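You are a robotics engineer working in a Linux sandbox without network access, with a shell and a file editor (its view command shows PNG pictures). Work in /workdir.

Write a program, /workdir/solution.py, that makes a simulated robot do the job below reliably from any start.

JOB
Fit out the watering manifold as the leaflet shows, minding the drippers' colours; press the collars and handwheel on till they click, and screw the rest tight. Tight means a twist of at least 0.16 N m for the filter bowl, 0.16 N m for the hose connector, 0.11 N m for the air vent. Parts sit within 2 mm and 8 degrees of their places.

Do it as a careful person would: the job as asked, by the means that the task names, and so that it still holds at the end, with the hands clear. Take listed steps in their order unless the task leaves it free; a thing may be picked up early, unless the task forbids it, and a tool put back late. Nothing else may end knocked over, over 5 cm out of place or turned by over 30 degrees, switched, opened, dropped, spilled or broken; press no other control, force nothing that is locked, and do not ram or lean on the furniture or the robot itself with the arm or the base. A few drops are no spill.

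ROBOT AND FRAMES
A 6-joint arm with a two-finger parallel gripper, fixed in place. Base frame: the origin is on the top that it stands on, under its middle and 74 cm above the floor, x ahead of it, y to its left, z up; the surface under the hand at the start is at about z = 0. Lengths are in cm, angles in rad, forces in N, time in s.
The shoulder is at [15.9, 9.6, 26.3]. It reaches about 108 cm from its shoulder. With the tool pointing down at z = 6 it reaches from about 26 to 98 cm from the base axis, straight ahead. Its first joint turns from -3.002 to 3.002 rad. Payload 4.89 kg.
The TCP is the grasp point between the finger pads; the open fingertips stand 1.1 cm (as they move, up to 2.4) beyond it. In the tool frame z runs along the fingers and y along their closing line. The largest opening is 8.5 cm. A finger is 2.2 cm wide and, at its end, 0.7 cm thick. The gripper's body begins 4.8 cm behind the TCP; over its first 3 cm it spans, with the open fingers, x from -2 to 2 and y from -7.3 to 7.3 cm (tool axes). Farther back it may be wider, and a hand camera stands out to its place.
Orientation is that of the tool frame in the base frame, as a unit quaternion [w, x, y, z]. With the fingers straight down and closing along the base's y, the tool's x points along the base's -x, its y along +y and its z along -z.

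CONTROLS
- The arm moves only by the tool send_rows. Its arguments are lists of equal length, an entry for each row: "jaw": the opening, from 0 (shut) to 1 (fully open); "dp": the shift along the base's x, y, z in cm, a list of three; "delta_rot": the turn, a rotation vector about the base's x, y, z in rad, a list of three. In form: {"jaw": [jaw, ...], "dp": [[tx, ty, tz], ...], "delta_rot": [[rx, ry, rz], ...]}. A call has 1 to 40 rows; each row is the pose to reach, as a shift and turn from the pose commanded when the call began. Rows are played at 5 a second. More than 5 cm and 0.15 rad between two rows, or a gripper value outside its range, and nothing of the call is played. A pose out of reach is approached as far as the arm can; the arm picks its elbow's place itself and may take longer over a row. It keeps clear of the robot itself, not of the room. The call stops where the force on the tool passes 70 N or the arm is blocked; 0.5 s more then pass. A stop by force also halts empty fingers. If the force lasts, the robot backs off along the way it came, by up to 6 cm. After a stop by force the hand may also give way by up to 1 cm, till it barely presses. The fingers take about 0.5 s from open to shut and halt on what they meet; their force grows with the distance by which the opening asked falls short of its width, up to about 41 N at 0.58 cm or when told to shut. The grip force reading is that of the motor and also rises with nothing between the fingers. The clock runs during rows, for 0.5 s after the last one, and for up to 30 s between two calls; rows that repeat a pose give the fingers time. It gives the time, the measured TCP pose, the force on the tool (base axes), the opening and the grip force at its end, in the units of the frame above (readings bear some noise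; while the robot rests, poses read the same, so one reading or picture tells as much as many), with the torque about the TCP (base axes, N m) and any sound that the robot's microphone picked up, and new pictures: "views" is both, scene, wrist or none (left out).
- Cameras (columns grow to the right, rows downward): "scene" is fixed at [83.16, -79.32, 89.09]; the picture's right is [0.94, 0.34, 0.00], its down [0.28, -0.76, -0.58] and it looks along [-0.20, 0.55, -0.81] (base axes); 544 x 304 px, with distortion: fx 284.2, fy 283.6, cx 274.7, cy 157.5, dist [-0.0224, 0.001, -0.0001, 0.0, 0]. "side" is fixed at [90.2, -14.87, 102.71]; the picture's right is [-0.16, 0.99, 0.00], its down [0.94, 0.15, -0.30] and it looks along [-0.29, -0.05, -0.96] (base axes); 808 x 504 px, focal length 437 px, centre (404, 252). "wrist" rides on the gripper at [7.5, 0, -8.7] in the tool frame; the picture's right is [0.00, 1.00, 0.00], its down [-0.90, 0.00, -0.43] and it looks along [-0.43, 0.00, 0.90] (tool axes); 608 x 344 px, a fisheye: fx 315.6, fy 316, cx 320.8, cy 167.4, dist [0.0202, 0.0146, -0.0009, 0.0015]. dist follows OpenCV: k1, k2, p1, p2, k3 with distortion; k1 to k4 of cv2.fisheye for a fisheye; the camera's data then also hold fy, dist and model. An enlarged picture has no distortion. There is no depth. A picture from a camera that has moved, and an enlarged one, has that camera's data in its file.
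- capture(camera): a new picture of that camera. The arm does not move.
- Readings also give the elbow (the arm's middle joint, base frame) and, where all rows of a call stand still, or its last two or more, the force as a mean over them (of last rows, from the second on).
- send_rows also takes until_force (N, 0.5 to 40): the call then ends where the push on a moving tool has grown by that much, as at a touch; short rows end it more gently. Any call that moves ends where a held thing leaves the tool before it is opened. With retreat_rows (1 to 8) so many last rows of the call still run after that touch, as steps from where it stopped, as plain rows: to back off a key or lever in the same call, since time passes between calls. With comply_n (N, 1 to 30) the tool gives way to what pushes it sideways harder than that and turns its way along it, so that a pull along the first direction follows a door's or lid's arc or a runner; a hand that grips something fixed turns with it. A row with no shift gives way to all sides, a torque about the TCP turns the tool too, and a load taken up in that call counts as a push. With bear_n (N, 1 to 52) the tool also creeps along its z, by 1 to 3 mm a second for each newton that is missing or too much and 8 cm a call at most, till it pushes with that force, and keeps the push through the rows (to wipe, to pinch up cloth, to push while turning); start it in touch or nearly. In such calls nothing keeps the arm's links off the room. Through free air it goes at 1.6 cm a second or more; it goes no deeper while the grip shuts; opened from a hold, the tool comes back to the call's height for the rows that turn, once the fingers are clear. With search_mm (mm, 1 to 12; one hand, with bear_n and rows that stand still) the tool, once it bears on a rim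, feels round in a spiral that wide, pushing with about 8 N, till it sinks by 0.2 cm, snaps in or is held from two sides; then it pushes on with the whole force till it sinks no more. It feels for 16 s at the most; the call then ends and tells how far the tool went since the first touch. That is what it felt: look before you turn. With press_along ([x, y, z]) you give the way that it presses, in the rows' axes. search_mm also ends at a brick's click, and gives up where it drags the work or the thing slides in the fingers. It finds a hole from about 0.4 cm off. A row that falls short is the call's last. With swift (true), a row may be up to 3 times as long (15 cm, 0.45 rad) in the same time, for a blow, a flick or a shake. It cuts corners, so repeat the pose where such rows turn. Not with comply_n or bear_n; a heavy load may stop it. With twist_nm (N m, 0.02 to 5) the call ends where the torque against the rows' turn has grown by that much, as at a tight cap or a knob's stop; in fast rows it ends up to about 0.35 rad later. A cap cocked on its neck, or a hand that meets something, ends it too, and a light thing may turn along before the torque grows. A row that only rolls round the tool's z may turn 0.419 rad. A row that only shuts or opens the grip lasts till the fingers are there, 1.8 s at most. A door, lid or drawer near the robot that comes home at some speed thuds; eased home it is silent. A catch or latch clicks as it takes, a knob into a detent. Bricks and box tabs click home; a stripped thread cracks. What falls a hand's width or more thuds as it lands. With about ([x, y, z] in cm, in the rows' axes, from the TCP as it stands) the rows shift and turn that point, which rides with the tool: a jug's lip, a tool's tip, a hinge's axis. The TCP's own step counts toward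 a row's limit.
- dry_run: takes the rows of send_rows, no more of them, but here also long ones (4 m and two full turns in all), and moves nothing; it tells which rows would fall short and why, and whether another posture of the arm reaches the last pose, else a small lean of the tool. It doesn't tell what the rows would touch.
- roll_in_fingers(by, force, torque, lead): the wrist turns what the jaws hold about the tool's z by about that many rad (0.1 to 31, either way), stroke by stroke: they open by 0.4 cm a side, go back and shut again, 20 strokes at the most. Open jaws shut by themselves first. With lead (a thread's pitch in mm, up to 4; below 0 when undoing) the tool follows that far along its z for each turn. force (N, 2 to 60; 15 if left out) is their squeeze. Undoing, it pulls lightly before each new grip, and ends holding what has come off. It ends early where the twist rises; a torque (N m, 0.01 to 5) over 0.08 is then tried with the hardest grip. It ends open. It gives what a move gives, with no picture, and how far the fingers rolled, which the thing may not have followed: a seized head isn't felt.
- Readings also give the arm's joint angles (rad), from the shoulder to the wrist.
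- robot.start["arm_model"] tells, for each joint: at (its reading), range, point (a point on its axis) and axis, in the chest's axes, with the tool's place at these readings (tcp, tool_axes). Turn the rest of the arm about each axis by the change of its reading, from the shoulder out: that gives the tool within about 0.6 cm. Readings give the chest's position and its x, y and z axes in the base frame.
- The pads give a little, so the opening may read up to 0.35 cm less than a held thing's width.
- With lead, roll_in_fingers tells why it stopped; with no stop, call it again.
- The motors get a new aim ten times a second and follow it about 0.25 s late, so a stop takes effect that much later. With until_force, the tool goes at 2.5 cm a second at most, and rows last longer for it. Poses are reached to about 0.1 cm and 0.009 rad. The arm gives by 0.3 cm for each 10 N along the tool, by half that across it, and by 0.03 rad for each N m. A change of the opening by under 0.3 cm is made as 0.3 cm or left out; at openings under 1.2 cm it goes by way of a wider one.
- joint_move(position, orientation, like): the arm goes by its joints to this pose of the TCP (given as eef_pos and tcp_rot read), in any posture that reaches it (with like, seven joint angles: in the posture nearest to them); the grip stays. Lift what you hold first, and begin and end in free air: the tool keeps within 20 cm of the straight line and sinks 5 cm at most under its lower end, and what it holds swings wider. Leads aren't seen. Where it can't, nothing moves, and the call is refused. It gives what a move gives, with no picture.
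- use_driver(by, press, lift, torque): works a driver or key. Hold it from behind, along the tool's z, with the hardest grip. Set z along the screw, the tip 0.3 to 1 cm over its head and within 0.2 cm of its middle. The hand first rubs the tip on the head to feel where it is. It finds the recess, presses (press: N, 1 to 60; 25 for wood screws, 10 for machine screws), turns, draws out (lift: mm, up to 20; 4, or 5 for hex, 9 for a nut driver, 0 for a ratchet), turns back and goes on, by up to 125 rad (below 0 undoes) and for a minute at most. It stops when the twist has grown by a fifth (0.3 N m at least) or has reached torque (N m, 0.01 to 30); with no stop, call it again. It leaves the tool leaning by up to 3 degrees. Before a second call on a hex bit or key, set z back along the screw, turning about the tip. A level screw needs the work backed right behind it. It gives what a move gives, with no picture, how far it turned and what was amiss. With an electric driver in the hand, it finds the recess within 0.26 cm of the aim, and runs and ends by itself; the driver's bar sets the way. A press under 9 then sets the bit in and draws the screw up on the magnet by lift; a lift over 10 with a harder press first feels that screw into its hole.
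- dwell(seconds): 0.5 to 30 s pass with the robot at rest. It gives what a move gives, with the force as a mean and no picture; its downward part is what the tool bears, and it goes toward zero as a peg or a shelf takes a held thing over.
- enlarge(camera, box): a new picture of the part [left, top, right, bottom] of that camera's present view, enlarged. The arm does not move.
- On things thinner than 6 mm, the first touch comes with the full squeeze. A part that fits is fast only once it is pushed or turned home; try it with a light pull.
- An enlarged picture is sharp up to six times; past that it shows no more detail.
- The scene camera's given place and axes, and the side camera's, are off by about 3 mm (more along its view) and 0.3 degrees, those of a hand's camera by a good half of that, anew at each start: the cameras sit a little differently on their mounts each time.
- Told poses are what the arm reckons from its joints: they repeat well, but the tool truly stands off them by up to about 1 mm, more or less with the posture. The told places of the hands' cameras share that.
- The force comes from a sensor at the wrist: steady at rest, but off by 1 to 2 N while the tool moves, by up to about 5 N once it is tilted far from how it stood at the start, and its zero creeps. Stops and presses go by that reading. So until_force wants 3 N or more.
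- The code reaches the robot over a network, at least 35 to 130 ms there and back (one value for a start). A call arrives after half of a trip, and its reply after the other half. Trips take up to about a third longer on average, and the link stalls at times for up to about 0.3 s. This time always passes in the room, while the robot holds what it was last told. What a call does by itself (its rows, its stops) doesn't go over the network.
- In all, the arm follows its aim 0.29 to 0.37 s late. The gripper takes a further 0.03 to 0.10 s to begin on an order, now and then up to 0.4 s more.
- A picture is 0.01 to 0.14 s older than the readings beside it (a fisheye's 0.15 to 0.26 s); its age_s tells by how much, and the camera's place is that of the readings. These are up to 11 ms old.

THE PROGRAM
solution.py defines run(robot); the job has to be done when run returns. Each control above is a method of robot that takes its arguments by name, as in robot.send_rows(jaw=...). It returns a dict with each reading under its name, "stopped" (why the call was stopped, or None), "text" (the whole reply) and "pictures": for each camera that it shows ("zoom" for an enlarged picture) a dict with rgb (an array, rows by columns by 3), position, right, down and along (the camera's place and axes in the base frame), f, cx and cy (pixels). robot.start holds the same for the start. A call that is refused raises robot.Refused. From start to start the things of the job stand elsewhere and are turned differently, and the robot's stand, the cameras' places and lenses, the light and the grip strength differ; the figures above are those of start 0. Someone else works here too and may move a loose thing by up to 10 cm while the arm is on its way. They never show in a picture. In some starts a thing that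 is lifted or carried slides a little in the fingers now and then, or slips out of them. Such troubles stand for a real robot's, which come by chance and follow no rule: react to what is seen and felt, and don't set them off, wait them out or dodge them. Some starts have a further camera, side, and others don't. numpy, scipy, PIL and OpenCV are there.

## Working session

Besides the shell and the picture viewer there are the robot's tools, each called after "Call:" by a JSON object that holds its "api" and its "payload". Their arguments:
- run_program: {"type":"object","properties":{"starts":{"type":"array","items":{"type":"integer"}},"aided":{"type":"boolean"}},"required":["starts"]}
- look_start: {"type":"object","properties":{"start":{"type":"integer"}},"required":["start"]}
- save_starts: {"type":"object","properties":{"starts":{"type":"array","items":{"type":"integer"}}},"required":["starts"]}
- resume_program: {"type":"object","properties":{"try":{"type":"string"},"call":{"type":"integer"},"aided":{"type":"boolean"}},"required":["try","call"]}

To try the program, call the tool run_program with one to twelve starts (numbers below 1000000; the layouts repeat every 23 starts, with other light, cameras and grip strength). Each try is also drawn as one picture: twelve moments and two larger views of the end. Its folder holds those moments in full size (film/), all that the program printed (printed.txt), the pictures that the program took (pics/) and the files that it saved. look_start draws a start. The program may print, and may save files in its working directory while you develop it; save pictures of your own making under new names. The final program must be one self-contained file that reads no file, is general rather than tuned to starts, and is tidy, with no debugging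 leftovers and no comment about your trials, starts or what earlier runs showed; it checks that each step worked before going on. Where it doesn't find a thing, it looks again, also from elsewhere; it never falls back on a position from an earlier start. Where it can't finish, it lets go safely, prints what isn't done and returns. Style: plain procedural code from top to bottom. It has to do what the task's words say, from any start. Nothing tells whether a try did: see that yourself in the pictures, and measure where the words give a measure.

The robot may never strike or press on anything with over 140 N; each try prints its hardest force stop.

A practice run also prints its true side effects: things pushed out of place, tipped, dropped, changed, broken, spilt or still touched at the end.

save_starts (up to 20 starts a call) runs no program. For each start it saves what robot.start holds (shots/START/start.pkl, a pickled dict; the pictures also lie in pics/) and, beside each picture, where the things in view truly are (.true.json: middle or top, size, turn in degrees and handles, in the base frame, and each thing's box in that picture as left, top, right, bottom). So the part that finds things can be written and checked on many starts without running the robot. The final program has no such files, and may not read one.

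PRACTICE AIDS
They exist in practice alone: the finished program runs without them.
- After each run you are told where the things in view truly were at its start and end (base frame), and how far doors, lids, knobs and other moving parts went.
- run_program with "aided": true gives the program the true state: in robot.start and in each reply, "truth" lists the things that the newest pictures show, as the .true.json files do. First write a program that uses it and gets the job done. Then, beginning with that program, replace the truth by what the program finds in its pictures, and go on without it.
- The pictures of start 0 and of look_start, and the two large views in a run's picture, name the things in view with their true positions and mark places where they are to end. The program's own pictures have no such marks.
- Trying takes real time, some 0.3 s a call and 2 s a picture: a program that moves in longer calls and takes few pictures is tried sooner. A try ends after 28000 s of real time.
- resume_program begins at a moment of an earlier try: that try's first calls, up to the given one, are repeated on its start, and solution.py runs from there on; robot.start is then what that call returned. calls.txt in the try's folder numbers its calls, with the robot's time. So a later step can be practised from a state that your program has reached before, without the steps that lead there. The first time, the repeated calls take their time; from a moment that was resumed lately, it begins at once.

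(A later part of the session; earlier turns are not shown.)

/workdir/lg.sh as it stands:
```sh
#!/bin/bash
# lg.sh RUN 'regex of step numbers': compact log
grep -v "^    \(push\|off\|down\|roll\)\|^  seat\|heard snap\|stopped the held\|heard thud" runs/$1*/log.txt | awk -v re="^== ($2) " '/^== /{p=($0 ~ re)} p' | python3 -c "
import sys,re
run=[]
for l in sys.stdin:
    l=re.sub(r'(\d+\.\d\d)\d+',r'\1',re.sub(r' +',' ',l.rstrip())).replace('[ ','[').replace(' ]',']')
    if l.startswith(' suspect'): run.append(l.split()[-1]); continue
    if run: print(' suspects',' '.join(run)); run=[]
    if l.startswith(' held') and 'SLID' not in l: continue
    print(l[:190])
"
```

Call:
{"api": "run_program", "payload": {"starts": [1024,1025,1026,1027,1028,1029,1030,1031,1032,1033,1034]}}

```text
start 1024: the program ran to its end; ended at 1344 s after 785 calls; force stops 0; side effects: none; picture: runs/042_start1024/film.png
truly, at the start (base frame, cm): watering manifold middle [35.4, 9.2, 3.4], turned -46.0 degrees; blue dripper middle [22.2, 27.3, 2.7], turned -41.0 degrees; yellow dripper middle [19.0, 30.1, 2.7], turned -41.0 degrees; red dripper middle [15.8, 32.9, 2.7], turned -41.0 degrees; red dripper middle [18.7, 36.2, 2.7], turned -41.0 degrees; blue dripper middle [25.1, 30.6, 2.7], turned -41.0 degrees; yellow dripper middle [21.9, 33.4, 2.7], turned -41.0 degrees; filter seal middle [36.8, -11.5, 0.4], turned -69.0 degrees; filter screen middle [59.3, -3.9, 2.5], turned -73.0 degrees; locking collar middle [-1.2, 33.5, 0.8], turned -34.0 degrees; locking collar middle [2.0, 26.2, 0.8], turned -80.0 degrees; locking collar middle [8.3, 19.6, 0.8], turned -20.0 degrees; locking collar middle [5.6, 36.2, 0.8], turned -24.0 degrees; locking collar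 middle [16.8, 23.0, 0.8], turned -48.0 degrees; locking collar middle [10.9, 15.4, 0.8], turned -48.0 degrees; filter bowl middle [63.0, 3.9, 3.9], turned -60.0 degrees
truly, at the end (base frame, cm): watering manifold middle [35.4, 9.2, 3.4], turned -46.0 degrees; blue dripper middle [37.4, 2.3, 5.7], turned -103.0 degrees; yellow dripper middle [40.3, -0.8, 5.7], turned -102.0 degrees; red dripper middle [34.5, 5.3, 5.7], turned -103.0 degrees; red dripper middle [31.5, 8.3, 5.7], turned -103.0 degrees; blue dripper middle [25.7, 14.3, 5.7], turned -72.0 degrees; yellow dripper middle [28.6, 11.3, 5.7], turned -87.0 degrees; filter seal middle [40.6, 4.4, 1.4], turned -53.0 degrees; filter screen middle [59.3, -3.9, 2.5], turned -73.0 degrees; locking collar middle [28.6, 11.3, 4.6], turned -110.0 degrees; locking collar middle [34.4, 5.3, 4.6], turned -170.0 degrees; locking collar middle [37.4, 2.3, 4.6], turned -96.0 degrees; locking collar middle [25.7, 14.4, 4.6], turned -55.0 degrees; locking collar middle [31.5, 8.3, 4.6], turned -93.0 degrees; locking collar middle [40.3, -0.7, 4.6], turned -142.0 degrees; filter bowl middle [63.0, 3.9, 3.9], turned -60.0 degrees
Setback: the filter seal has left the fingers.
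Setback: there is no free way to the filter seal.
Setback: the fingers have met something beside the filter seal.
Setback: there is no free way to the filter seal.
Setback: there is no free way to the filter seal.
Setback: there is no free way to the filter seal.
Setback: there is no free way to the filter seal.
Setback: there is no free way to the filter seal.
Not fitted: filter seal, filter screen, filter bowl.
calls 785 time 1343.8

start 1025: the program ran to its end; ended at 1167 s after 648 calls; force stops 0; side effects: none; picture: runs/042_start1025/film.png
truly, at the start (base frame, cm): watering manifold middle [66.5, -30.4, 3.4], turned -32.0 degrees; blue dripper middle [56.7, 1.6, 2.7], turned -18.0 degrees; yellow dripper middle [52.7, 2.9, 2.7], turned -18.0 degrees; red dripper middle [48.7, 4.2, 2.7], turned -18.0 degrees; red dripper middle [50.1, 8.4, 2.7], turned -18.0 degrees; blue dripper middle [58.0, 5.8, 2.7], turned -18.0 degrees; yellow dripper middle [54.0, 7.1, 2.7], turned -18.0 degrees; filter seal middle [85.5, -47.5, 0.4], turned -66.0 degrees; filter screen middle [96.4, -31.1, 2.5], turned -39.0 degrees; locking collar middle [35.6, -2.6, 0.8], turned -52.0 degrees; locking collar middle [50.8, -16.5, 0.8], turned -73.0 degrees; locking collar middle [43.7, -30.6, 0.8], turned -26.0 degrees; locking collar middle [37.9, 2.4, 0.8], turned -57.0 degrees; locking collar middle [42.8, -11.9, 0.8], turned -12.0 degrees; locking collar middle [48.0, -6.2, 0.8], turned -27.0 degrees; filter bowl middle [95.8, -42.4, 3.9], turned -41.0 degrees
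truly, at the end (base frame, cm): watering manifold middle [66.5, -30.4, 3.4], turned -31.0 degrees; blue dripper middle [55.7, -27.8, 5.7], turned -49.0 degrees; yellow dripper middle [59.3, -30.0, 5.7], turned -50.0 degrees; red dripper middle [66.5, -34.4, 5.7], turned -50.0 degrees; red dripper middle [62.9, -32.2, 5.7], turned -50.0 degrees; blue dripper middle [70.1, -36.6, 5.7], turned -49.0 degrees; yellow dripper middle [73.7, -38.8, 5.7], turned -50.0 degrees; filter seal middle [71.1, -28.3, 5.2], turned -63.0 degrees; filter screen middle [71.1, -28.3, 7.9], turned -45.0 degrees; locking collar middle [73.7, -38.8, 4.6], turned -54.0 degrees; locking collar middle [62.9, -32.2, 4.6], turned -74.0 degrees; locking collar middle [59.3, -30.0, 4.6], turned -28.0 degrees; locking collar middle [70.1, -36.6, 4.6], turned -74.0 degrees; locking collar middle [66.5, -34.4, 4.6], turned -14.0 degrees; locking collar middle [55.8, -27.8, 4.6], turned -54.0 degrees; filter bowl middle [71.1, -28.3, 7.5], turned -36.0 degrees
The manifold is fitted out.
calls 648 time 1166.5

start 1026: the program ran to its end; ended at 1046 s after 588 calls; force stops 0; side effects: none; picture: runs/042_start1026/film.png
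truly, at the start (base frame, cm): watering manifold middle [71.2, -25.7, 3.4], turned -38.0 degrees; blue dripper middle [50.9, -2.4, 2.7], turned -58.0 degrees; yellow dripper middle [48.6, 1.2, 2.7], turned -58.0 degrees; red dripper middle [46.4, 4.7, 2.7], turned -58.0 degrees; red dripper middle [50.1, 7.1, 2.7], turned -58.0 degrees; blue dripper middle [54.6, 0.0, 2.7], turned -58.0 degrees; yellow dripper middle [52.3, 3.5, 2.7], turned -58.0 degrees; filter seal middle [82.4, -52.2, 0.4], turned -73.0 degrees; filter screen middle [91.8, -27.9, 2.5], turned -39.0 degrees; locking collar middle [28.9, -10.0, 0.8], turned -42.0 degrees; locking collar middle [37.7, -21.2, 0.8], turned -74.0 degrees; locking collar middle [43.5, -30.4, 0.8], turned -6.0 degrees; locking collar middle [37.1, -7.9, 0.8], turned -25.0 degrees; locking collar middle [50.6, -13.0, 0.8], turned -31.0 degrees; locking collar middle [47.0, -22.0, 0.8], turned -37.0 degrees; filter bowl middle [100.6, -35.1, 3.9], turned -17.0 degrees
truly, at the end (base frame, cm): watering manifold middle [71.1, -25.7, 3.4], turned -38.0 degrees; blue dripper middle [60.7, -22.0, 5.7], turned -66.0 degrees; yellow dripper middle [64.0, -24.6, 5.7], turned -81.0 degrees; red dripper middle [70.7, -29.7, 5.7], turned -81.0 degrees; red dripper middle [67.4, -27.1, 5.7], turned -80.0 degrees; blue dripper middle [74.0, -32.2, 5.7], turned -81.0 degrees; yellow dripper middle [77.3, -34.8, 5.7], turned -80.0 degrees; filter seal middle [76.0, -24.1, 5.2], turned -63.0 degrees; filter screen middle [76.0, -24.1, 7.9], turned -46.0 degrees; locking collar middle [77.4, -34.8, 4.6], turned 161.0 degrees; locking collar middle [70.7, -29.7, 4.6], turned -51.0 degrees; locking collar middle [67.4, -27.1, 4.6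], turned 16.0 degrees; locking collar middle [74.1, -32.2, 4.6], turned -9.0 degrees; locking collar middle [64.1, -24.5, 4.6], turned -40.0 degrees; locking collar middle [60.7, -22.0, 4.6], turned -30.0 degrees; filter bowl middle [75.9, -24.1, 7.5], turned -10.0 degrees
The manifold is fitted out.
calls 588 time 1046.1

start 1027: the program ran to its end; ended at 1109 s after 618 calls; force stops 0; side effects: none; picture: runs/042_start1027/film.png
truly, at the start (base frame, cm): watering manifold middle [32.2, -2.1, 3.4], turned -90.0 degrees; blue dripper middle [37.8, 31.8, 2.7], turned -102.0 degrees; yellow dripper middle [38.6, 35.9, 2.7], turned -102.0 degrees; red dripper middle [39.5, 40.0, 2.7], turned -102.0 degrees; red dripper middle [43.8, 39.1, 2.7], turned -102.0 degrees; blue dripper middle [42.1, 30.9, 2.7], turned -102.0 degrees; yellow dripper middle [43.0, 35.0, 2.7], turned -102.0 degrees; filter seal middle [18.1, -11.5, 0.4], turned -61.0 degrees; filter screen middle [40.7, -20.4, 2.5], turned -92.0 degrees; locking collar middle [19.4, 43.3, 0.8], turned -70.0 degrees; locking collar middle [11.9, 26.7, 0.8], turned -86.0 degrees; locking collar middle [22.0, 19.9, 0.8], turned -75.0 degrees; locking collar middle [26.2, 44.1, 0.8], turned -81.0 degrees; locking collar middle [17.0, 23.6, 0.8], turned -86.0 degrees; locking collar middle [28.7, 21.1, 0.8], turned -68.0 degrees; filter bowl middle [37.8, -32.1, 3.9], turned -118.0 degrees
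truly, at the end (base frame, cm): watering manifold middle [32.3, -2.1, 3.4], turned -90.0 degrees; blue dripper middle [28.8, 8.4, 5.7], turned -146.0 degrees; yellow dripper middle [28.8, 4.2, 5.7], turned -162.0 degrees; red dripper middle [28.9, 0.0, 5.7], turned -175.0 degrees; red dripper middle [28.9, -4.2, 5.7], turned -176.0 degrees; blue dripper middle [28.9, -8.4, 5.7], turned 4.0 degrees; yellow dripper middle [29.0, -12.5, 5.7], turned 170.0 degrees; filter seal middle [36.5, -4.8, 5.2], turned 119.0 degrees; filter screen middle [36.5, -4.8, 7.9], turned -77.0 degrees; locking collar middle [28.8, 4.2, 4.6], turned -146.0 degrees; locking collar middle [28.9, -8.4, 4.6], turned -179.0 degrees; locking collar middle [28.9, -4.2, 4.6], turned -127.0 degrees; locking collar middle [28.8, 8.4, 4.6], turned -145.0 degrees; locking collar middle [29.0, -12.6, 4.6], turned -176.0 degrees; locking collar middle [28.9, 0.0, 4.6], turned -128.0 degrees; filter bowl middle [36.5, -4.8, 7.5], turned -84.0 degrees
Setback: the filter seal has left the fingers.
The manifold is fitted out.
calls 618 time 1108.5

start 1028: the program ran to its end; ended at 1419 s after 801 calls; force stops 0; side effects: none; picture: runs/042_start1028/film.png
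truly, at the start (base frame, cm): watering manifold middle [72.0, -26.3, 3.4], turned -48.0 degrees; blue dripper middle [52.4, 2.9, 2.7], turned -68.0 degrees; yellow dripper middle [50.8, 6.7, 2.7], turned -68.0 degrees; red dripper middle [49.2, 10.6, 2.7], turned -68.0 degrees; red dripper middle [53.2, 12.3, 2.7], turned -68.0 degrees; blue dripper middle [56.5, 4.5, 2.7], turned -68.0 degrees; yellow dripper middle [54.8, 8.4, 2.7], turned -68.0 degrees; filter seal middle [69.0, -46.0, 0.4], turned -65.0 degrees; filter screen middle [93.2, -40.6, 2.5], turned -13.0 degrees; locking collar middle [32.9, -14.1, 0.8], turned -34.0 degrees; locking collar middle [39.1, -17.4, 0.8], turned -70.0 degrees; locking collar middle [59.6, -12.0, 0.8], turned -48.0 degrees; locking collar middle [36.5, -7.2, 0.8], turned -40.0 degrees; locking collar middle [50.9, -14.6, 0.8], turned -40.0 degrees; locking collar middle [45.5, -16.9, 0.8], turned -36.0 degrees; filter bowl middle [99.8, -44.8, 3.9], turned -15.0 degrees
truly, at the end (base frame, cm): watering manifold middle [72.0, -26.3, 3.4], turned -48.0 degrees; blue dripper middle [62.4, -20.8, 5.7], turned -86.0 degrees; yellow dripper middle [65.3, -23.9, 5.7], turned -86.0 degrees; red dripper middle [68.0, -27.0, 5.7], turned -101.0 degrees; red dripper middle [70.9, -30.1, 5.7], turned -101.0 degrees; blue dripper middle [73.7, -33.3, 5.7], turned -101.0 degrees; yellow dripper middle [76.4, -36.4, 5.7], turned -89.0 degrees; filter seal middle [77.1, -25.7, 5.2], turned -54.0 degrees; filter screen middle [77.1, -25.6, 7.9], turned -22.0 degrees; locking collar middle [76.5, -36.4, 4.6], turned 136.0 degrees; locking collar middle [70.9, -30.2, 4.6], turned -41.0 degrees; locking collar middle [68.1, -27.0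, 4.6], turned -51.0 degrees; locking collar middle [73.7, -33.3, 4.6], turned -43.0 degrees; locking collar middle [65.3, -23.9, 4.6], turned -34.0 degrees; locking collar middle [62.5, -20.8, 4.6], turned -25.0 degrees; filter bowl middle [77.0, -25.6, 7.5], turned 56.0 degrees
Setback: the collar has left the fingers.
Setback: the handwheel has left the fingers.
Setback: the filter bowl does not go onto its seat.
Setback: the filter bowl does not go onto its seat.
Setback: the filter bowl has slid in the fingers.
The manifold is fitted out.
calls 801 time 1419.3

start 1029: the program ran to its end; ended at 1219 s after 661 calls; force stops 0; side effects: none; picture: runs/042_start1029/film.png
truly, at the start (base frame, cm): watering manifold middle [69.0, -27.8, 3.4], turned -69.0 degrees; blue dripper middle [53.1, 5.1, 2.7], turned -72.0 degrees; yellow dripper middle [51.8, 9.1, 2.7], turned -72.0 degrees; red dripper middle [50.5, 13.1, 2.7], turned -72.0 degrees; red dripper middle [54.7, 14.4, 2.7], turned -72.0 degrees; blue dripper middle [57.3, 6.5, 2.7], turned -72.0 degrees; yellow dripper middle [56.0, 10.4, 2.7], turned -72.0 degrees; filter seal middle [78.1, -49.1, 0.4], turned -59.0 degrees; filter screen middle [91.8, -46.8, 2.5], turned -79.0 degrees; locking collar middle [35.9, -15.8, 0.8], turned -66.0 degrees; locking collar middle [50.0, -16.0, 0.8], turned -51.0 degrees; locking collar middle [55.3, -6.3, 0.8], turned -73.0 degrees; locking collar middle [37.4, -6.2, 0.8], turned -23.0 degrees; locking collar middle [33.9, -9.9, 0.8], turned -53.0 degrees; locking collar middle [43.4, -19.4, 0.8], turned -47.0 degrees; filter bowl middle [97.6, -41.1, 3.9], turned -37.0 degrees
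truly, at the end (base frame, cm): watering manifold middle [69.0, -27.7, 3.4], turned -69.0 degrees; blue dripper middle [62.1, -19.1, 5.7], turned -96.0 degrees; yellow dripper middle [63.6, -23.0, 5.7], turned -96.0 degrees; red dripper middle [65.1, -26.9, 5.7], turned -110.0 degrees; red dripper middle [66.6, -30.9, 5.7], turned -112.0 degrees; blue dripper middle [68.1, -34.8, 5.7], turned -112.0 degrees; yellow dripper middle [69.6, -38.7, 5.7], turned -111.0 degrees; filter seal middle [74.0, -28.9, 5.2], turned -54.0 degrees; filter screen middle [74.0, -28.9, 7.9], turned -80.0 degrees; locking collar middle [66.5, -30.9, 4.6], turned -61.0 degrees; locking collar middle [62.1, -19.1, 4.6], turned -45.0 degrees; locking collar middle [65.1, -27.0, 4.6], turned -72.0 degrees; locking collar middle [68.0, -34.8, 4.6], turned -29.0 degrees; locking collar middle [69.5, -38.8, 4.6], turned 131.0 degrees; locking collar middle [63.6, -23.0, 4.6], turned -41.0 degrees; filter bowl middle [73.9, -28.9, 7.5], turned -62.0 degrees
The manifold is fitted out.
calls 661 time 1218.8

start 1030: the program ran to its end; ended at 1062 s after 547 calls; force stops 0; side effects: none; picture: runs/042_start1030/film.png
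truly, at the start (base frame, cm): watering manifold middle [36.8, 5.1, 3.4], turned -50.0 degrees; blue dripper middle [26.1, 41.5, 2.7], turned -42.0 degrees; yellow dripper middle [22.9, 44.3, 2.7], turned -42.0 degrees; red dripper middle [19.8, 47.1, 2.7], turned -42.0 degrees; red dripper middle [22.8, 50.4, 2.7], turned -42.0 degrees; blue dripper middle [29.0, 44.7, 2.7], turned -42.0 degrees; yellow dripper middle [25.9, 47.5, 2.7], turned -42.0 degrees; filter seal middle [35.4, -17.0, 0.4], turned -44.0 degrees; filter screen middle [55.3, 2.8, 2.5], turned -58.0 degrees; locking collar middle [-5.8, 23.8, 0.8], turned -9.0 degrees; locking collar middle [19.6, 28.6, 0.8], turned -61.0 degrees; locking collar middle [11.8, 19.9, 0.8], turned -73.0 degrees; locking collar middle [1.5, 36.7, 0.8], turned -12.0 degrees; locking collar middle [3.2, 26.3, 0.8], turned -15.0 degrees; locking collar middle [20.1, 36.1, 0.8], turned -41.0 degrees; filter bowl middle [63.4, -7.4, 3.9], turned -85.0 degrees
truly, at the end (base frame, cm): watering manifold middle [36.9, 5.1, 3.4], turned -50.0 degrees; blue dripper middle [27.5, 11.0, 5.7], turned 88.0 degrees; yellow dripper middle [30.2, 7.8, 5.7], turned 73.0 degrees; red dripper middle [32.9, 4.6, 5.7], turned -122.0 degrees; red dripper middle [35.6, 1.4, 5.7], turned -122.0 degrees; blue dripper middle [38.4, -1.9, 5.7], turned -123.0 degrees; yellow dripper middle [41.1, -5.0, 5.7], turned -121.0 degrees; filter seal middle [41.8, 5.8, 5.2], turned -5.0 degrees; filter screen middle [41.9, 5.8, 7.9], turned -63.0 degrees; locking collar middle [38.3, -1.9, 4.6], turned -118.0 degrees; locking collar middle [32.9, 4.6, 4.6], turned -126.0 degrees; locking collar middle [41.1, -5.1, 4.6], turned -93.0 degrees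; locking collar middle [30.2, 7.8, 4.6], turned -107.0 degrees; locking collar middle [35.6, 1.4, 4.6], turned -113.0 degrees; locking collar middle [27.5, 11.0, 4.6], turned -92.0 degrees; filter bowl middle [41.9, 5.7, 7.5], turned -73.0 degrees
The manifold is fitted out.
calls 547 time 1061.8

start 1031: the program ran to its end; ended at 1104 s after 619 calls; force stops 0; side effects: none; picture: runs/042_start1031/film.png
truly, at the start (base frame, cm): watering manifold middle [32.7, 11.1, 3.4], turned -61.0 degrees; blue dripper middle [20.6, 30.7, 2.7], turned -48.0 degrees; yellow dripper middle [17.8, 33.8, 2.7], turned -48.0 degrees; red dripper middle [15.0, 36.9, 2.7], turned -48.0 degrees; red dripper middle [18.3, 39.9, 2.7], turned -48.0 degrees; blue dripper middle [23.9, 33.7, 2.7], turned -48.0 degrees; yellow dripper middle [21.1, 36.8, 2.7], turned -48.0 degrees; filter seal middle [41.5, -11.2, 0.4], turned -59.0 degrees; filter screen middle [53.1, 2.2, 2.5], turned -71.0 degrees; locking collar middle [6.3, 41.7, 0.8], turned -57.0 degrees; locking collar middle [13.8, 25.1, 0.8], turned -40.0 degrees; locking collar middle [-3.0, 16.9, 0.8], turned -33.0 degrees; locking collar middle [14.3, 45.4, 0.8], turned -56.0 degrees; locking collar middle [3.9, 23.7, 0.8], turned -26.0 degrees; locking collar middle [8.4, 28.7, 0.8], turned -6.0 degrees; filter bowl middle [60.5, -7.6, 3.9], turned -14.0 degrees
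truly, at the end (base frame, cm): watering manifold middle [32.7, 11.1, 3.4], turned -61.0 degrees; blue dripper middle [32.7, 3.9, 5.7], turned -109.0 degrees; yellow dripper middle [34.8, 0.3, 5.7], turned -124.0 degrees; red dripper middle [30.7, 7.6, 5.7], turned -125.0 degrees; red dripper middle [28.7, 11.3, 5.7], turned -108.0 degrees; blue dripper middle [24.7, 18.7, 5.7], turned -79.0 degrees; yellow dripper middle [26.7, 15.0, 5.7], turned -94.0 degrees; filter seal middle [37.8, 10.6, 5.2], turned -26.0 degrees; filter screen middle [37.8, 10.7, 7.9], turned -58.0 degrees; locking collar middle [26.7, 15.0, 4.6], turned -132.0 degrees; locking collar middle [30.8, 7.6, 4.6], turned -91.0 degrees; locking collar middle [34.8, 0.2, 4.6], turned -21.0 degrees; locking collar middle [24.7, 18.7, 4.6], turned -99.0 degrees; locking collar middle [32.8, 3.9, 4.6], turned -102.0 degrees; locking collar middle [28.7, 11.3, 4.6], turned -75.0 degrees; filter bowl middle [37.8, 10.6, 7.5], turned 0.0 degrees
Setback: the fingers have not closed on the collar.
The manifold is fitted out.
calls 619 time 1104.1

start 1032: the program ran to its end; ended at 1470 s after 840 calls; force stops 0; side effects: none; picture: runs/042_start1032/film.png
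truly, at the start (base frame, cm): watering manifold middle [72.7, -28.5, 3.4], turned -56.0 degrees; blue dripper middle [62.7, 4.3, 2.7], turned -35.0 degrees; yellow dripper middle [59.3, 6.7, 2.7], turned -35.0 degrees; red dripper middle [55.8, 9.0, 2.7], turned -35.0 degrees; red dripper middle [58.3, 12.7, 2.7], turned -35.0 degrees; blue dripper middle [65.2, 7.9, 2.7], turned -35.0 degrees; yellow dripper middle [61.8, 10.3, 2.7], turned -35.0 degrees; filter seal middle [68.6, -44.1, 0.4], turned -80.0 degrees; filter screen middle [95.2, -36.9, 2.5], turned -44.0 degrees; locking collar middle [28.1, -16.0, 0.8], turned -44.0 degrees; locking collar middle [49.7, -15.0, 0.8], turned -58.0 degrees; locking collar middle [56.8, -8.1, 0.8], turned -55.0 degrees; locking collar middle [32.4, -8.3, 0.8], turned -71.0 degrees; locking collar middle [48.4, 2.4, 0.8], turned -59.0 degrees; locking collar middle [55.9, 0.6, 0.8], turned -82.0 degrees; filter bowl middle [99.5, -44.3, 3.9], turned -12.0 degrees
truly, at the end (base frame, cm): watering manifold middle [72.7, -28.5, 3.4], turned -55.0 degrees; blue dripper middle [64.0, -21.8, 5.7], turned -59.0 degrees; yellow dripper middle [66.4, -25.3, 5.7], turned -60.0 degrees; red dripper middle [68.8, -28.7, 5.7], turned -60.0 degrees; red dripper middle [71.1, -32.1, 5.7], turned -75.0 degrees; blue dripper middle [73.5, -35.6, 5.7], turned -59.0 degrees; yellow dripper middle [75.9, -39.1, 5.7], turned -47.0 degrees; filter seal middle [77.9, -28.5, 5.2], turned -64.0 degrees; filter screen middle [77.8, -28.4, 7.9], turned -43.0 degrees; locking collar middle [75.9, -39.1, 4.6], turned 147.0 degrees; locking collar middle [66.4, -25.2, 4.6], turned -40.0 degrees; locking collar middle [71.1, -32.1, 4.6],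 turned -65.0 degrees; locking collar middle [73.5, -35.6, 4.6], turned 114.0 degrees; locking collar middle [64.0, -21.8, 4.6], turned -55.0 degrees; locking collar middle [68.8, -28.7, 4.6], turned -91.0 degrees; filter bowl middle [77.8, -28.4, 7.5], turned -21.0 degrees
Setback: the yellow dripper has left the fingers.
Setback: the fingers have not closed on the yellow dripper.
The manifold is fitted out.
calls 840 time 1469.8

start 1033: the program ran to its end; ended at 1088 s after 574 calls; force stops 0; side effects: none; picture: runs/042_start1033/film.png
truly, at the start (base frame, cm): watering manifold middle [32.7, 12.3, 3.4], turned -31.0 degrees; blue dripper middle [19.4, 44.5, 2.7], turned -62.0 degrees; yellow dripper middle [17.4, 48.2, 2.7], turned -62.0 degrees; red dripper middle [15.4, 51.9, 2.7], turned -62.0 degrees; red dripper middle [19.3, 54.0, 2.7], turned -62.0 degrees; blue dripper middle [23.3, 46.6, 2.7], turned -62.0 degrees; yellow dripper middle [21.3, 50.3, 2.7], turned -62.0 degrees; filter seal middle [29.7, -9.8, 0.4], turned -50.0 degrees; filter screen middle [52.3, -5.4, 2.5], turned -42.0 degrees; locking collar middle [-6.5, 37.8, 0.8], turned -82.0 degrees; locking collar middle [-2.6, 17.3, 0.8], turned -37.0 degrees; locking collar middle [1.6, 22.3, 0.8], turned -77.0 degrees; locking collar middle [6.5, 41.3, 0.8], turned -58.0 degrees; locking collar middle [5.5, 33.5, 0.8], turned -51.0 degrees; locking collar middle [19.4, 35.0, 0.8], turned -14.0 degrees; filter bowl middle [62.8, -1.3, 3.9], turned -44.0 degrees
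truly, at the end (base frame, cm): watering manifold middle [32.7, 12.4, 3.4], turned -31.0 degrees; blue dripper middle [21.9, 14.9, 5.7], turned 28.0 degrees; yellow dripper middle [25.6, 12.7, 5.7], turned 57.0 degrees; red dripper middle [29.1, 10.6, 5.7], turned -138.0 degrees; red dripper middle [32.8, 8.4, 5.7], turned -138.0 degrees; blue dripper middle [36.4, 6.3, 5.7], turned -123.0 degrees; yellow dripper middle [40.1, 4.1, 5.7], turned -137.0 degrees; filter seal middle [37.2, 14.6, 5.2], turned 11.0 degrees; filter screen middle [37.3, 14.6, 7.9], turned -14.0 degrees; locking collar middle [29.2, 10.5, 4.6], turned -173.0 degrees; locking collar middle [40.0, 4.1, 4.6], turned -145.0 degrees; locking collar middle [36.4, 6.2, 4.6], turned -154.0 degrees; locking collar middle [22.0, 14.8, 4.6], turned -133.0 degrees; locking collar middle [32.8, 8.4, 4.6], turned -119.0 degrees; locking collar middle [25.6, 12.7, 4.6], turned -59.0 degrees; filter bowl middle [37.3, 14.6, 7.5], turned -24.0 degrees
The manifold is fitted out.
calls 574 time 1087.4

start 1034: the program ran to its end; ended at 1056 s after 559 calls; force stops 0; side effects: none; picture: runs/042_start1034/film.png
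truly, at the start (base frame, cm): watering manifold middle [35.5, 9.1, 3.4], turned -42.0 degrees; blue dripper middle [18.8, 35.7, 2.7], turned -22.0 degrees; yellow dripper middle [14.9, 37.2, 2.7], turned -22.0 degrees; red dripper middle [11.0, 38.8, 2.7], turned -22.0 degrees; red dripper middle [12.6, 42.9, 2.7], turned -22.0 degrees; blue dripper middle [20.4, 39.8, 2.7], turned -22.0 degrees; yellow dripper middle [16.5, 41.3, 2.7], turned -22.0 degrees; filter seal middle [31.7, -11.0, 0.4], turned -79.0 degrees; filter screen middle [54.3, 3.3, 2.5], turned -63.0 degrees; locking collar middle [4.3, 19.9, 0.8], turned -36.0 degrees; locking collar middle [3.7, 29.9, 0.8], turned -78.0 degrees; locking collar middle [10.9, 19.6, 0.8], turned -43.0 degrees; locking collar middle [2.6, 38.5, 0.8], turned -31.0 degrees; locking collar middle [7.2, 24.7, 0.8], turned -56.0 degrees; locking collar middle [23.4, 28.7, 0.8], turned -31.0 degrees; filter bowl middle [61.9, -9.8, 3.9], turned -39.0 degrees
truly, at the end (base frame, cm): watering manifold middle [35.6, 9.2, 3.4], turned -42.0 degrees; blue dripper middle [37.9, 2.4, 5.7], turned -94.0 degrees; yellow dripper middle [41.0, -0.5, 5.7], turned -94.0 degrees; red dripper middle [34.8, 5.2, 5.7], turned -94.0 degrees; red dripper middle [31.7, 8.1, 5.7], turned -94.0 degrees; blue dripper middle [25.5, 13.7, 5.7], turned -79.0 degrees; yellow dripper middle [28.6, 10.9, 5.7], turned -79.0 degrees; filter screen middle [40.5, 10.3, 7.9], turned -60.0 degrees; locking collar middle [41.0, -0.4, 4.6], turned -168.0 degrees; locking collar middle [31.7, 8.1, 4.6], turned -165.0 degrees; locking collar middle [37.9, 2.4, 4.6], turned -55.0 degrees; locking collar middle [25.5, 13.7, 4.6], turned -103.0 degrees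; locking collar middle [34.8, 5.2, 4.6], turned -117.0 degrees; locking collar middle [28.6, 10.9, 4.6], turned -73.0 degrees; filter bowl middle [40.5, 10.4, 7.5], turned -18.0 degrees; hose connector middle [30.5, 19.2, 5.8], turned 13.0 degrees
The manifold is fitted out.
calls 559 time 1055.7
```

```bash
cd /workdir && ./lg.sh 042_start1024 '15' | head -70; echo; ./lg.sh 042_start1027 '15' | head -30; echo; ./lg.sh 042_start1028 '17'
```

```text
== 15 ('fit_part', 'filter seal') call 468 t 809.0
 approach 0.0 5.6 0.05
 again 1.23 1.22 [0.07 0.03 0.] False
 gripped filter seal [36.74 -11.51 0.] gap 2.75 2.1 [0.36 0.55 0.87] tilt 0.01 axis [-0.00 0.00 -1.] -1.57
 lifted 2.75 [-0.01 0. 2.46] 0.01 True 0
SETBACK the filter seal has left the fingers 480
== 15 ('fit_part', 'filter seal') call 480 t 826.0
 suspects 1.2]
 examined filter seal [40.59 4.41 1.50] lean 0.0 1.15 [7.01 0.47 1.50]
SETBACK there is no free way to the filter seal 507
== 15 ('fit_part', 'filter seal') call 507 t 872.2
 suspects 1.21]
 examined filter seal [40.60 4.40 1.50] lean 0.0 1.09 [7.03 0.47 1.50]
 approach 4.5 4.5 -0.45
 again 0.0 0.0 [0. 0. 0.] False
 suspects 1.14]
 examined filter seal [40.61 4.39 1.51] lean 0.01 1.03 [7.04 0.47 1.51]
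 approach 4.5 4.5 -0.45
 again 1.06 1.1 [-0.01 0.05 -0.] False
SETBACK the fingers have met something beside the filter seal 580
== 15 ('fit_part', 'filter seal') call 580 t 998.5
 suspects 1.06]
 examined filter seal [40.60 4.40 1.50] lean 0.0 1.14 [7.02 0.47 1.50]
SETBACK there is no free way to the filter seal 607
== 15 ('fit_part', 'filter seal') call 607 t 1042.4
 suspects 1.15]
 examined filter seal [40.60 4.40 1.50] lean 0.0 1.1 [7.02 0.47 1.50]
SETBACK there is no free way to the filter seal 634
== 15 ('fit_part', 'filter seal') call 634 t 1086.6
 suspects 1.14]
 examined filter seal [40.60 4.40 1.50] lean 0.0 1.07 [7.03 0.47 1.50]
 approach 4.5 4.5 -0.45
 again 0.0 0.0 [0. 0. 0.] False
 suspects 1.12]
 examined filter seal [40.61 4.38 1.50] lean 0.0 1.12 [7.04 0.47 1.50]
SETBACK there is no free way to the filter seal 693
== 15 ('fit_part', 'filter seal') call 693 t 1185.3
 suspects 1.12]
 examined filter seal [40.59 4.39 1.50] lean 0.0 1.13 [7.02 0.46 1.50]
 approach 4.5 4.5 -0.45
 again 0.0 0.0 [0. 0. 0.] False
 suspects 1.19]
 examined filter seal [40.61 4.39 1.50] lean 0.0 1.15 [7.04 0.47 1.50]
SETBACK there is no free way to the filter seal 753
== 15 ('fit_part', 'filter seal') call 753 t 1288.1
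 suspects 1.09]
 examined filter seal [40.60 4.40 1.50] lean 0.0 1.15 [7.02 0.48 1.50]
SETBACK there is no free way to the filter seal 781
== 15 ('withdraw',) call 781 t 1337.6

== 15 ('fit_part', 'filter seal') call 495 t 851.0
 approach 2.9 5.2 0.05
 again 1.15 1.15 [0.01 -0.00 -0.] False
 gripped filter seal [18.10 -11.50 -0.] gap 2.58 6.3 [-0.12 -0.63 2.12] tilt 0.33 axis [0.32 0.00 -0.94] -1.84
 lifted 2.58 [-0.99 -0. 2.58] -0.33 True 3
 stopped stopped in row 7: the held thing left the tool; the commanded pose is now the measured one 868.5 [30.19 -7.72 16.89]
SETBACK the filter seal has left the fingers 507
== 15 ('fit_part', 'filter seal') call 507 t 868.5
 approach 2.3 5.2 0.05
 again 0.69 0.57 [0.22 -0.10 -0.] False
 gripped filter seal [24.32 -7.99 0.] gap 2.69 5.4 [0.01 -0.45 0.49] tilt 0.16 axis [0.15 0.00 -0.98] -1.7
 lift [0. 0. 0.] 5.77
 lifted 2.69 [-0.86 -0. 2.62] -0.16 True 3
 set down [20.95 42.01 -0.22] lean 0.0 tilt 0.16 low -0.23 0.0
 approach 0.0 5.6 0.05
 again 1.14 1.16 [0.00 -0.02 -0.] False
 gripped filter seal [20.96 41.99 -0.] gap 2.58 6.0 [0.43 -0.02 0.49] tilt 0.01 axis [-0.00 0.00 -1.] -1.56
 lifted 2.58 [0.05 -0. 2.51] 0.01 True 0
 inspect [-0.01 0.07 0.00] 1.15

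== 17 ('fit_part', 'filter bowl') call 716 t 1201.8
 approach 1.9 6.6 0.05
 again 0.67 0.46 [0.05 0.07 0.] False
 gripped filter bowl [99.83 -44.73 -0.] gap 4.75 39.1 [0.81 -0.42 -1.27] tilt 0.64 axis [-0.6 -0.00 -0.8] 1.29
 lifted 4.75 [3.26 0. 6.15] 0.64 True 3
 set down [45.00 -21.01 0.05] lean 0.0 tilt 0.64 low 0.05 0.0
 approach 0.0 6.6 0.05
 again 0.95 0.51 [-0.07 0.00 -0.] False
 gripped filter bowl [44.93 -21.01 -0.] gap 4.75 38.8 [-0.54 0.52 0.38] tilt 0.01 axis [0.00 0. -1.] 1.57
 lifted 4.75 [-0.04 0. 6.37] -0.01 True 0
 stopped stopped in row 10: it sank and bears again, or is held from two sides; the commanded pose is now the measured one 1266.2 [76.97 -25.65 12.61]
 search 1266.2 [76.98 -25.54 6.23] F [0.94 1.23 7.55] gap 4.75 STOP
SETBACK the filter bowl does not go onto its seat 754
== 17 ('fit_part', 'filter bowl') call 754 t 1269.4
 stopped stopped in row 10: it sank and bears again, or is held from two sides; the commanded pose is now the measured one 1284.1 [77.01 -25.65 12.61]
 search 1284.1 [76.96 -25.65 6.19] F [-1.78 0.54 7.47] gap 4.75 STOP
SETBACK the filter bowl does not go onto its seat 763
== 17 ('fit_part', 'filter bowl') call 763 t 1287.2
SETBACK the filter bowl has slid in the fingers 767
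== 17 ('fit_part', 'filter bowl') call 767 t 1289.0
 set down [48.00 -12.03 1.96] lean 0.0 tilt 0.0 low 1.95 0.0
 approach 0.0 6.6 0.05
 again 0.93 0.54 [-0.08 0.24 -0.] False
 gripped filter bowl [47.92 -11.79 -0.] gap 4.75 37.3 [-0.62 0.38 0.11] tilt 0.0 axis [-0.00 -0.00 -1.] 1.57
 lifted 4.75 [0.03 0. 6.35] 0.0 True 0
 inspect [0.03 -0.03 0.02] 0.7
```

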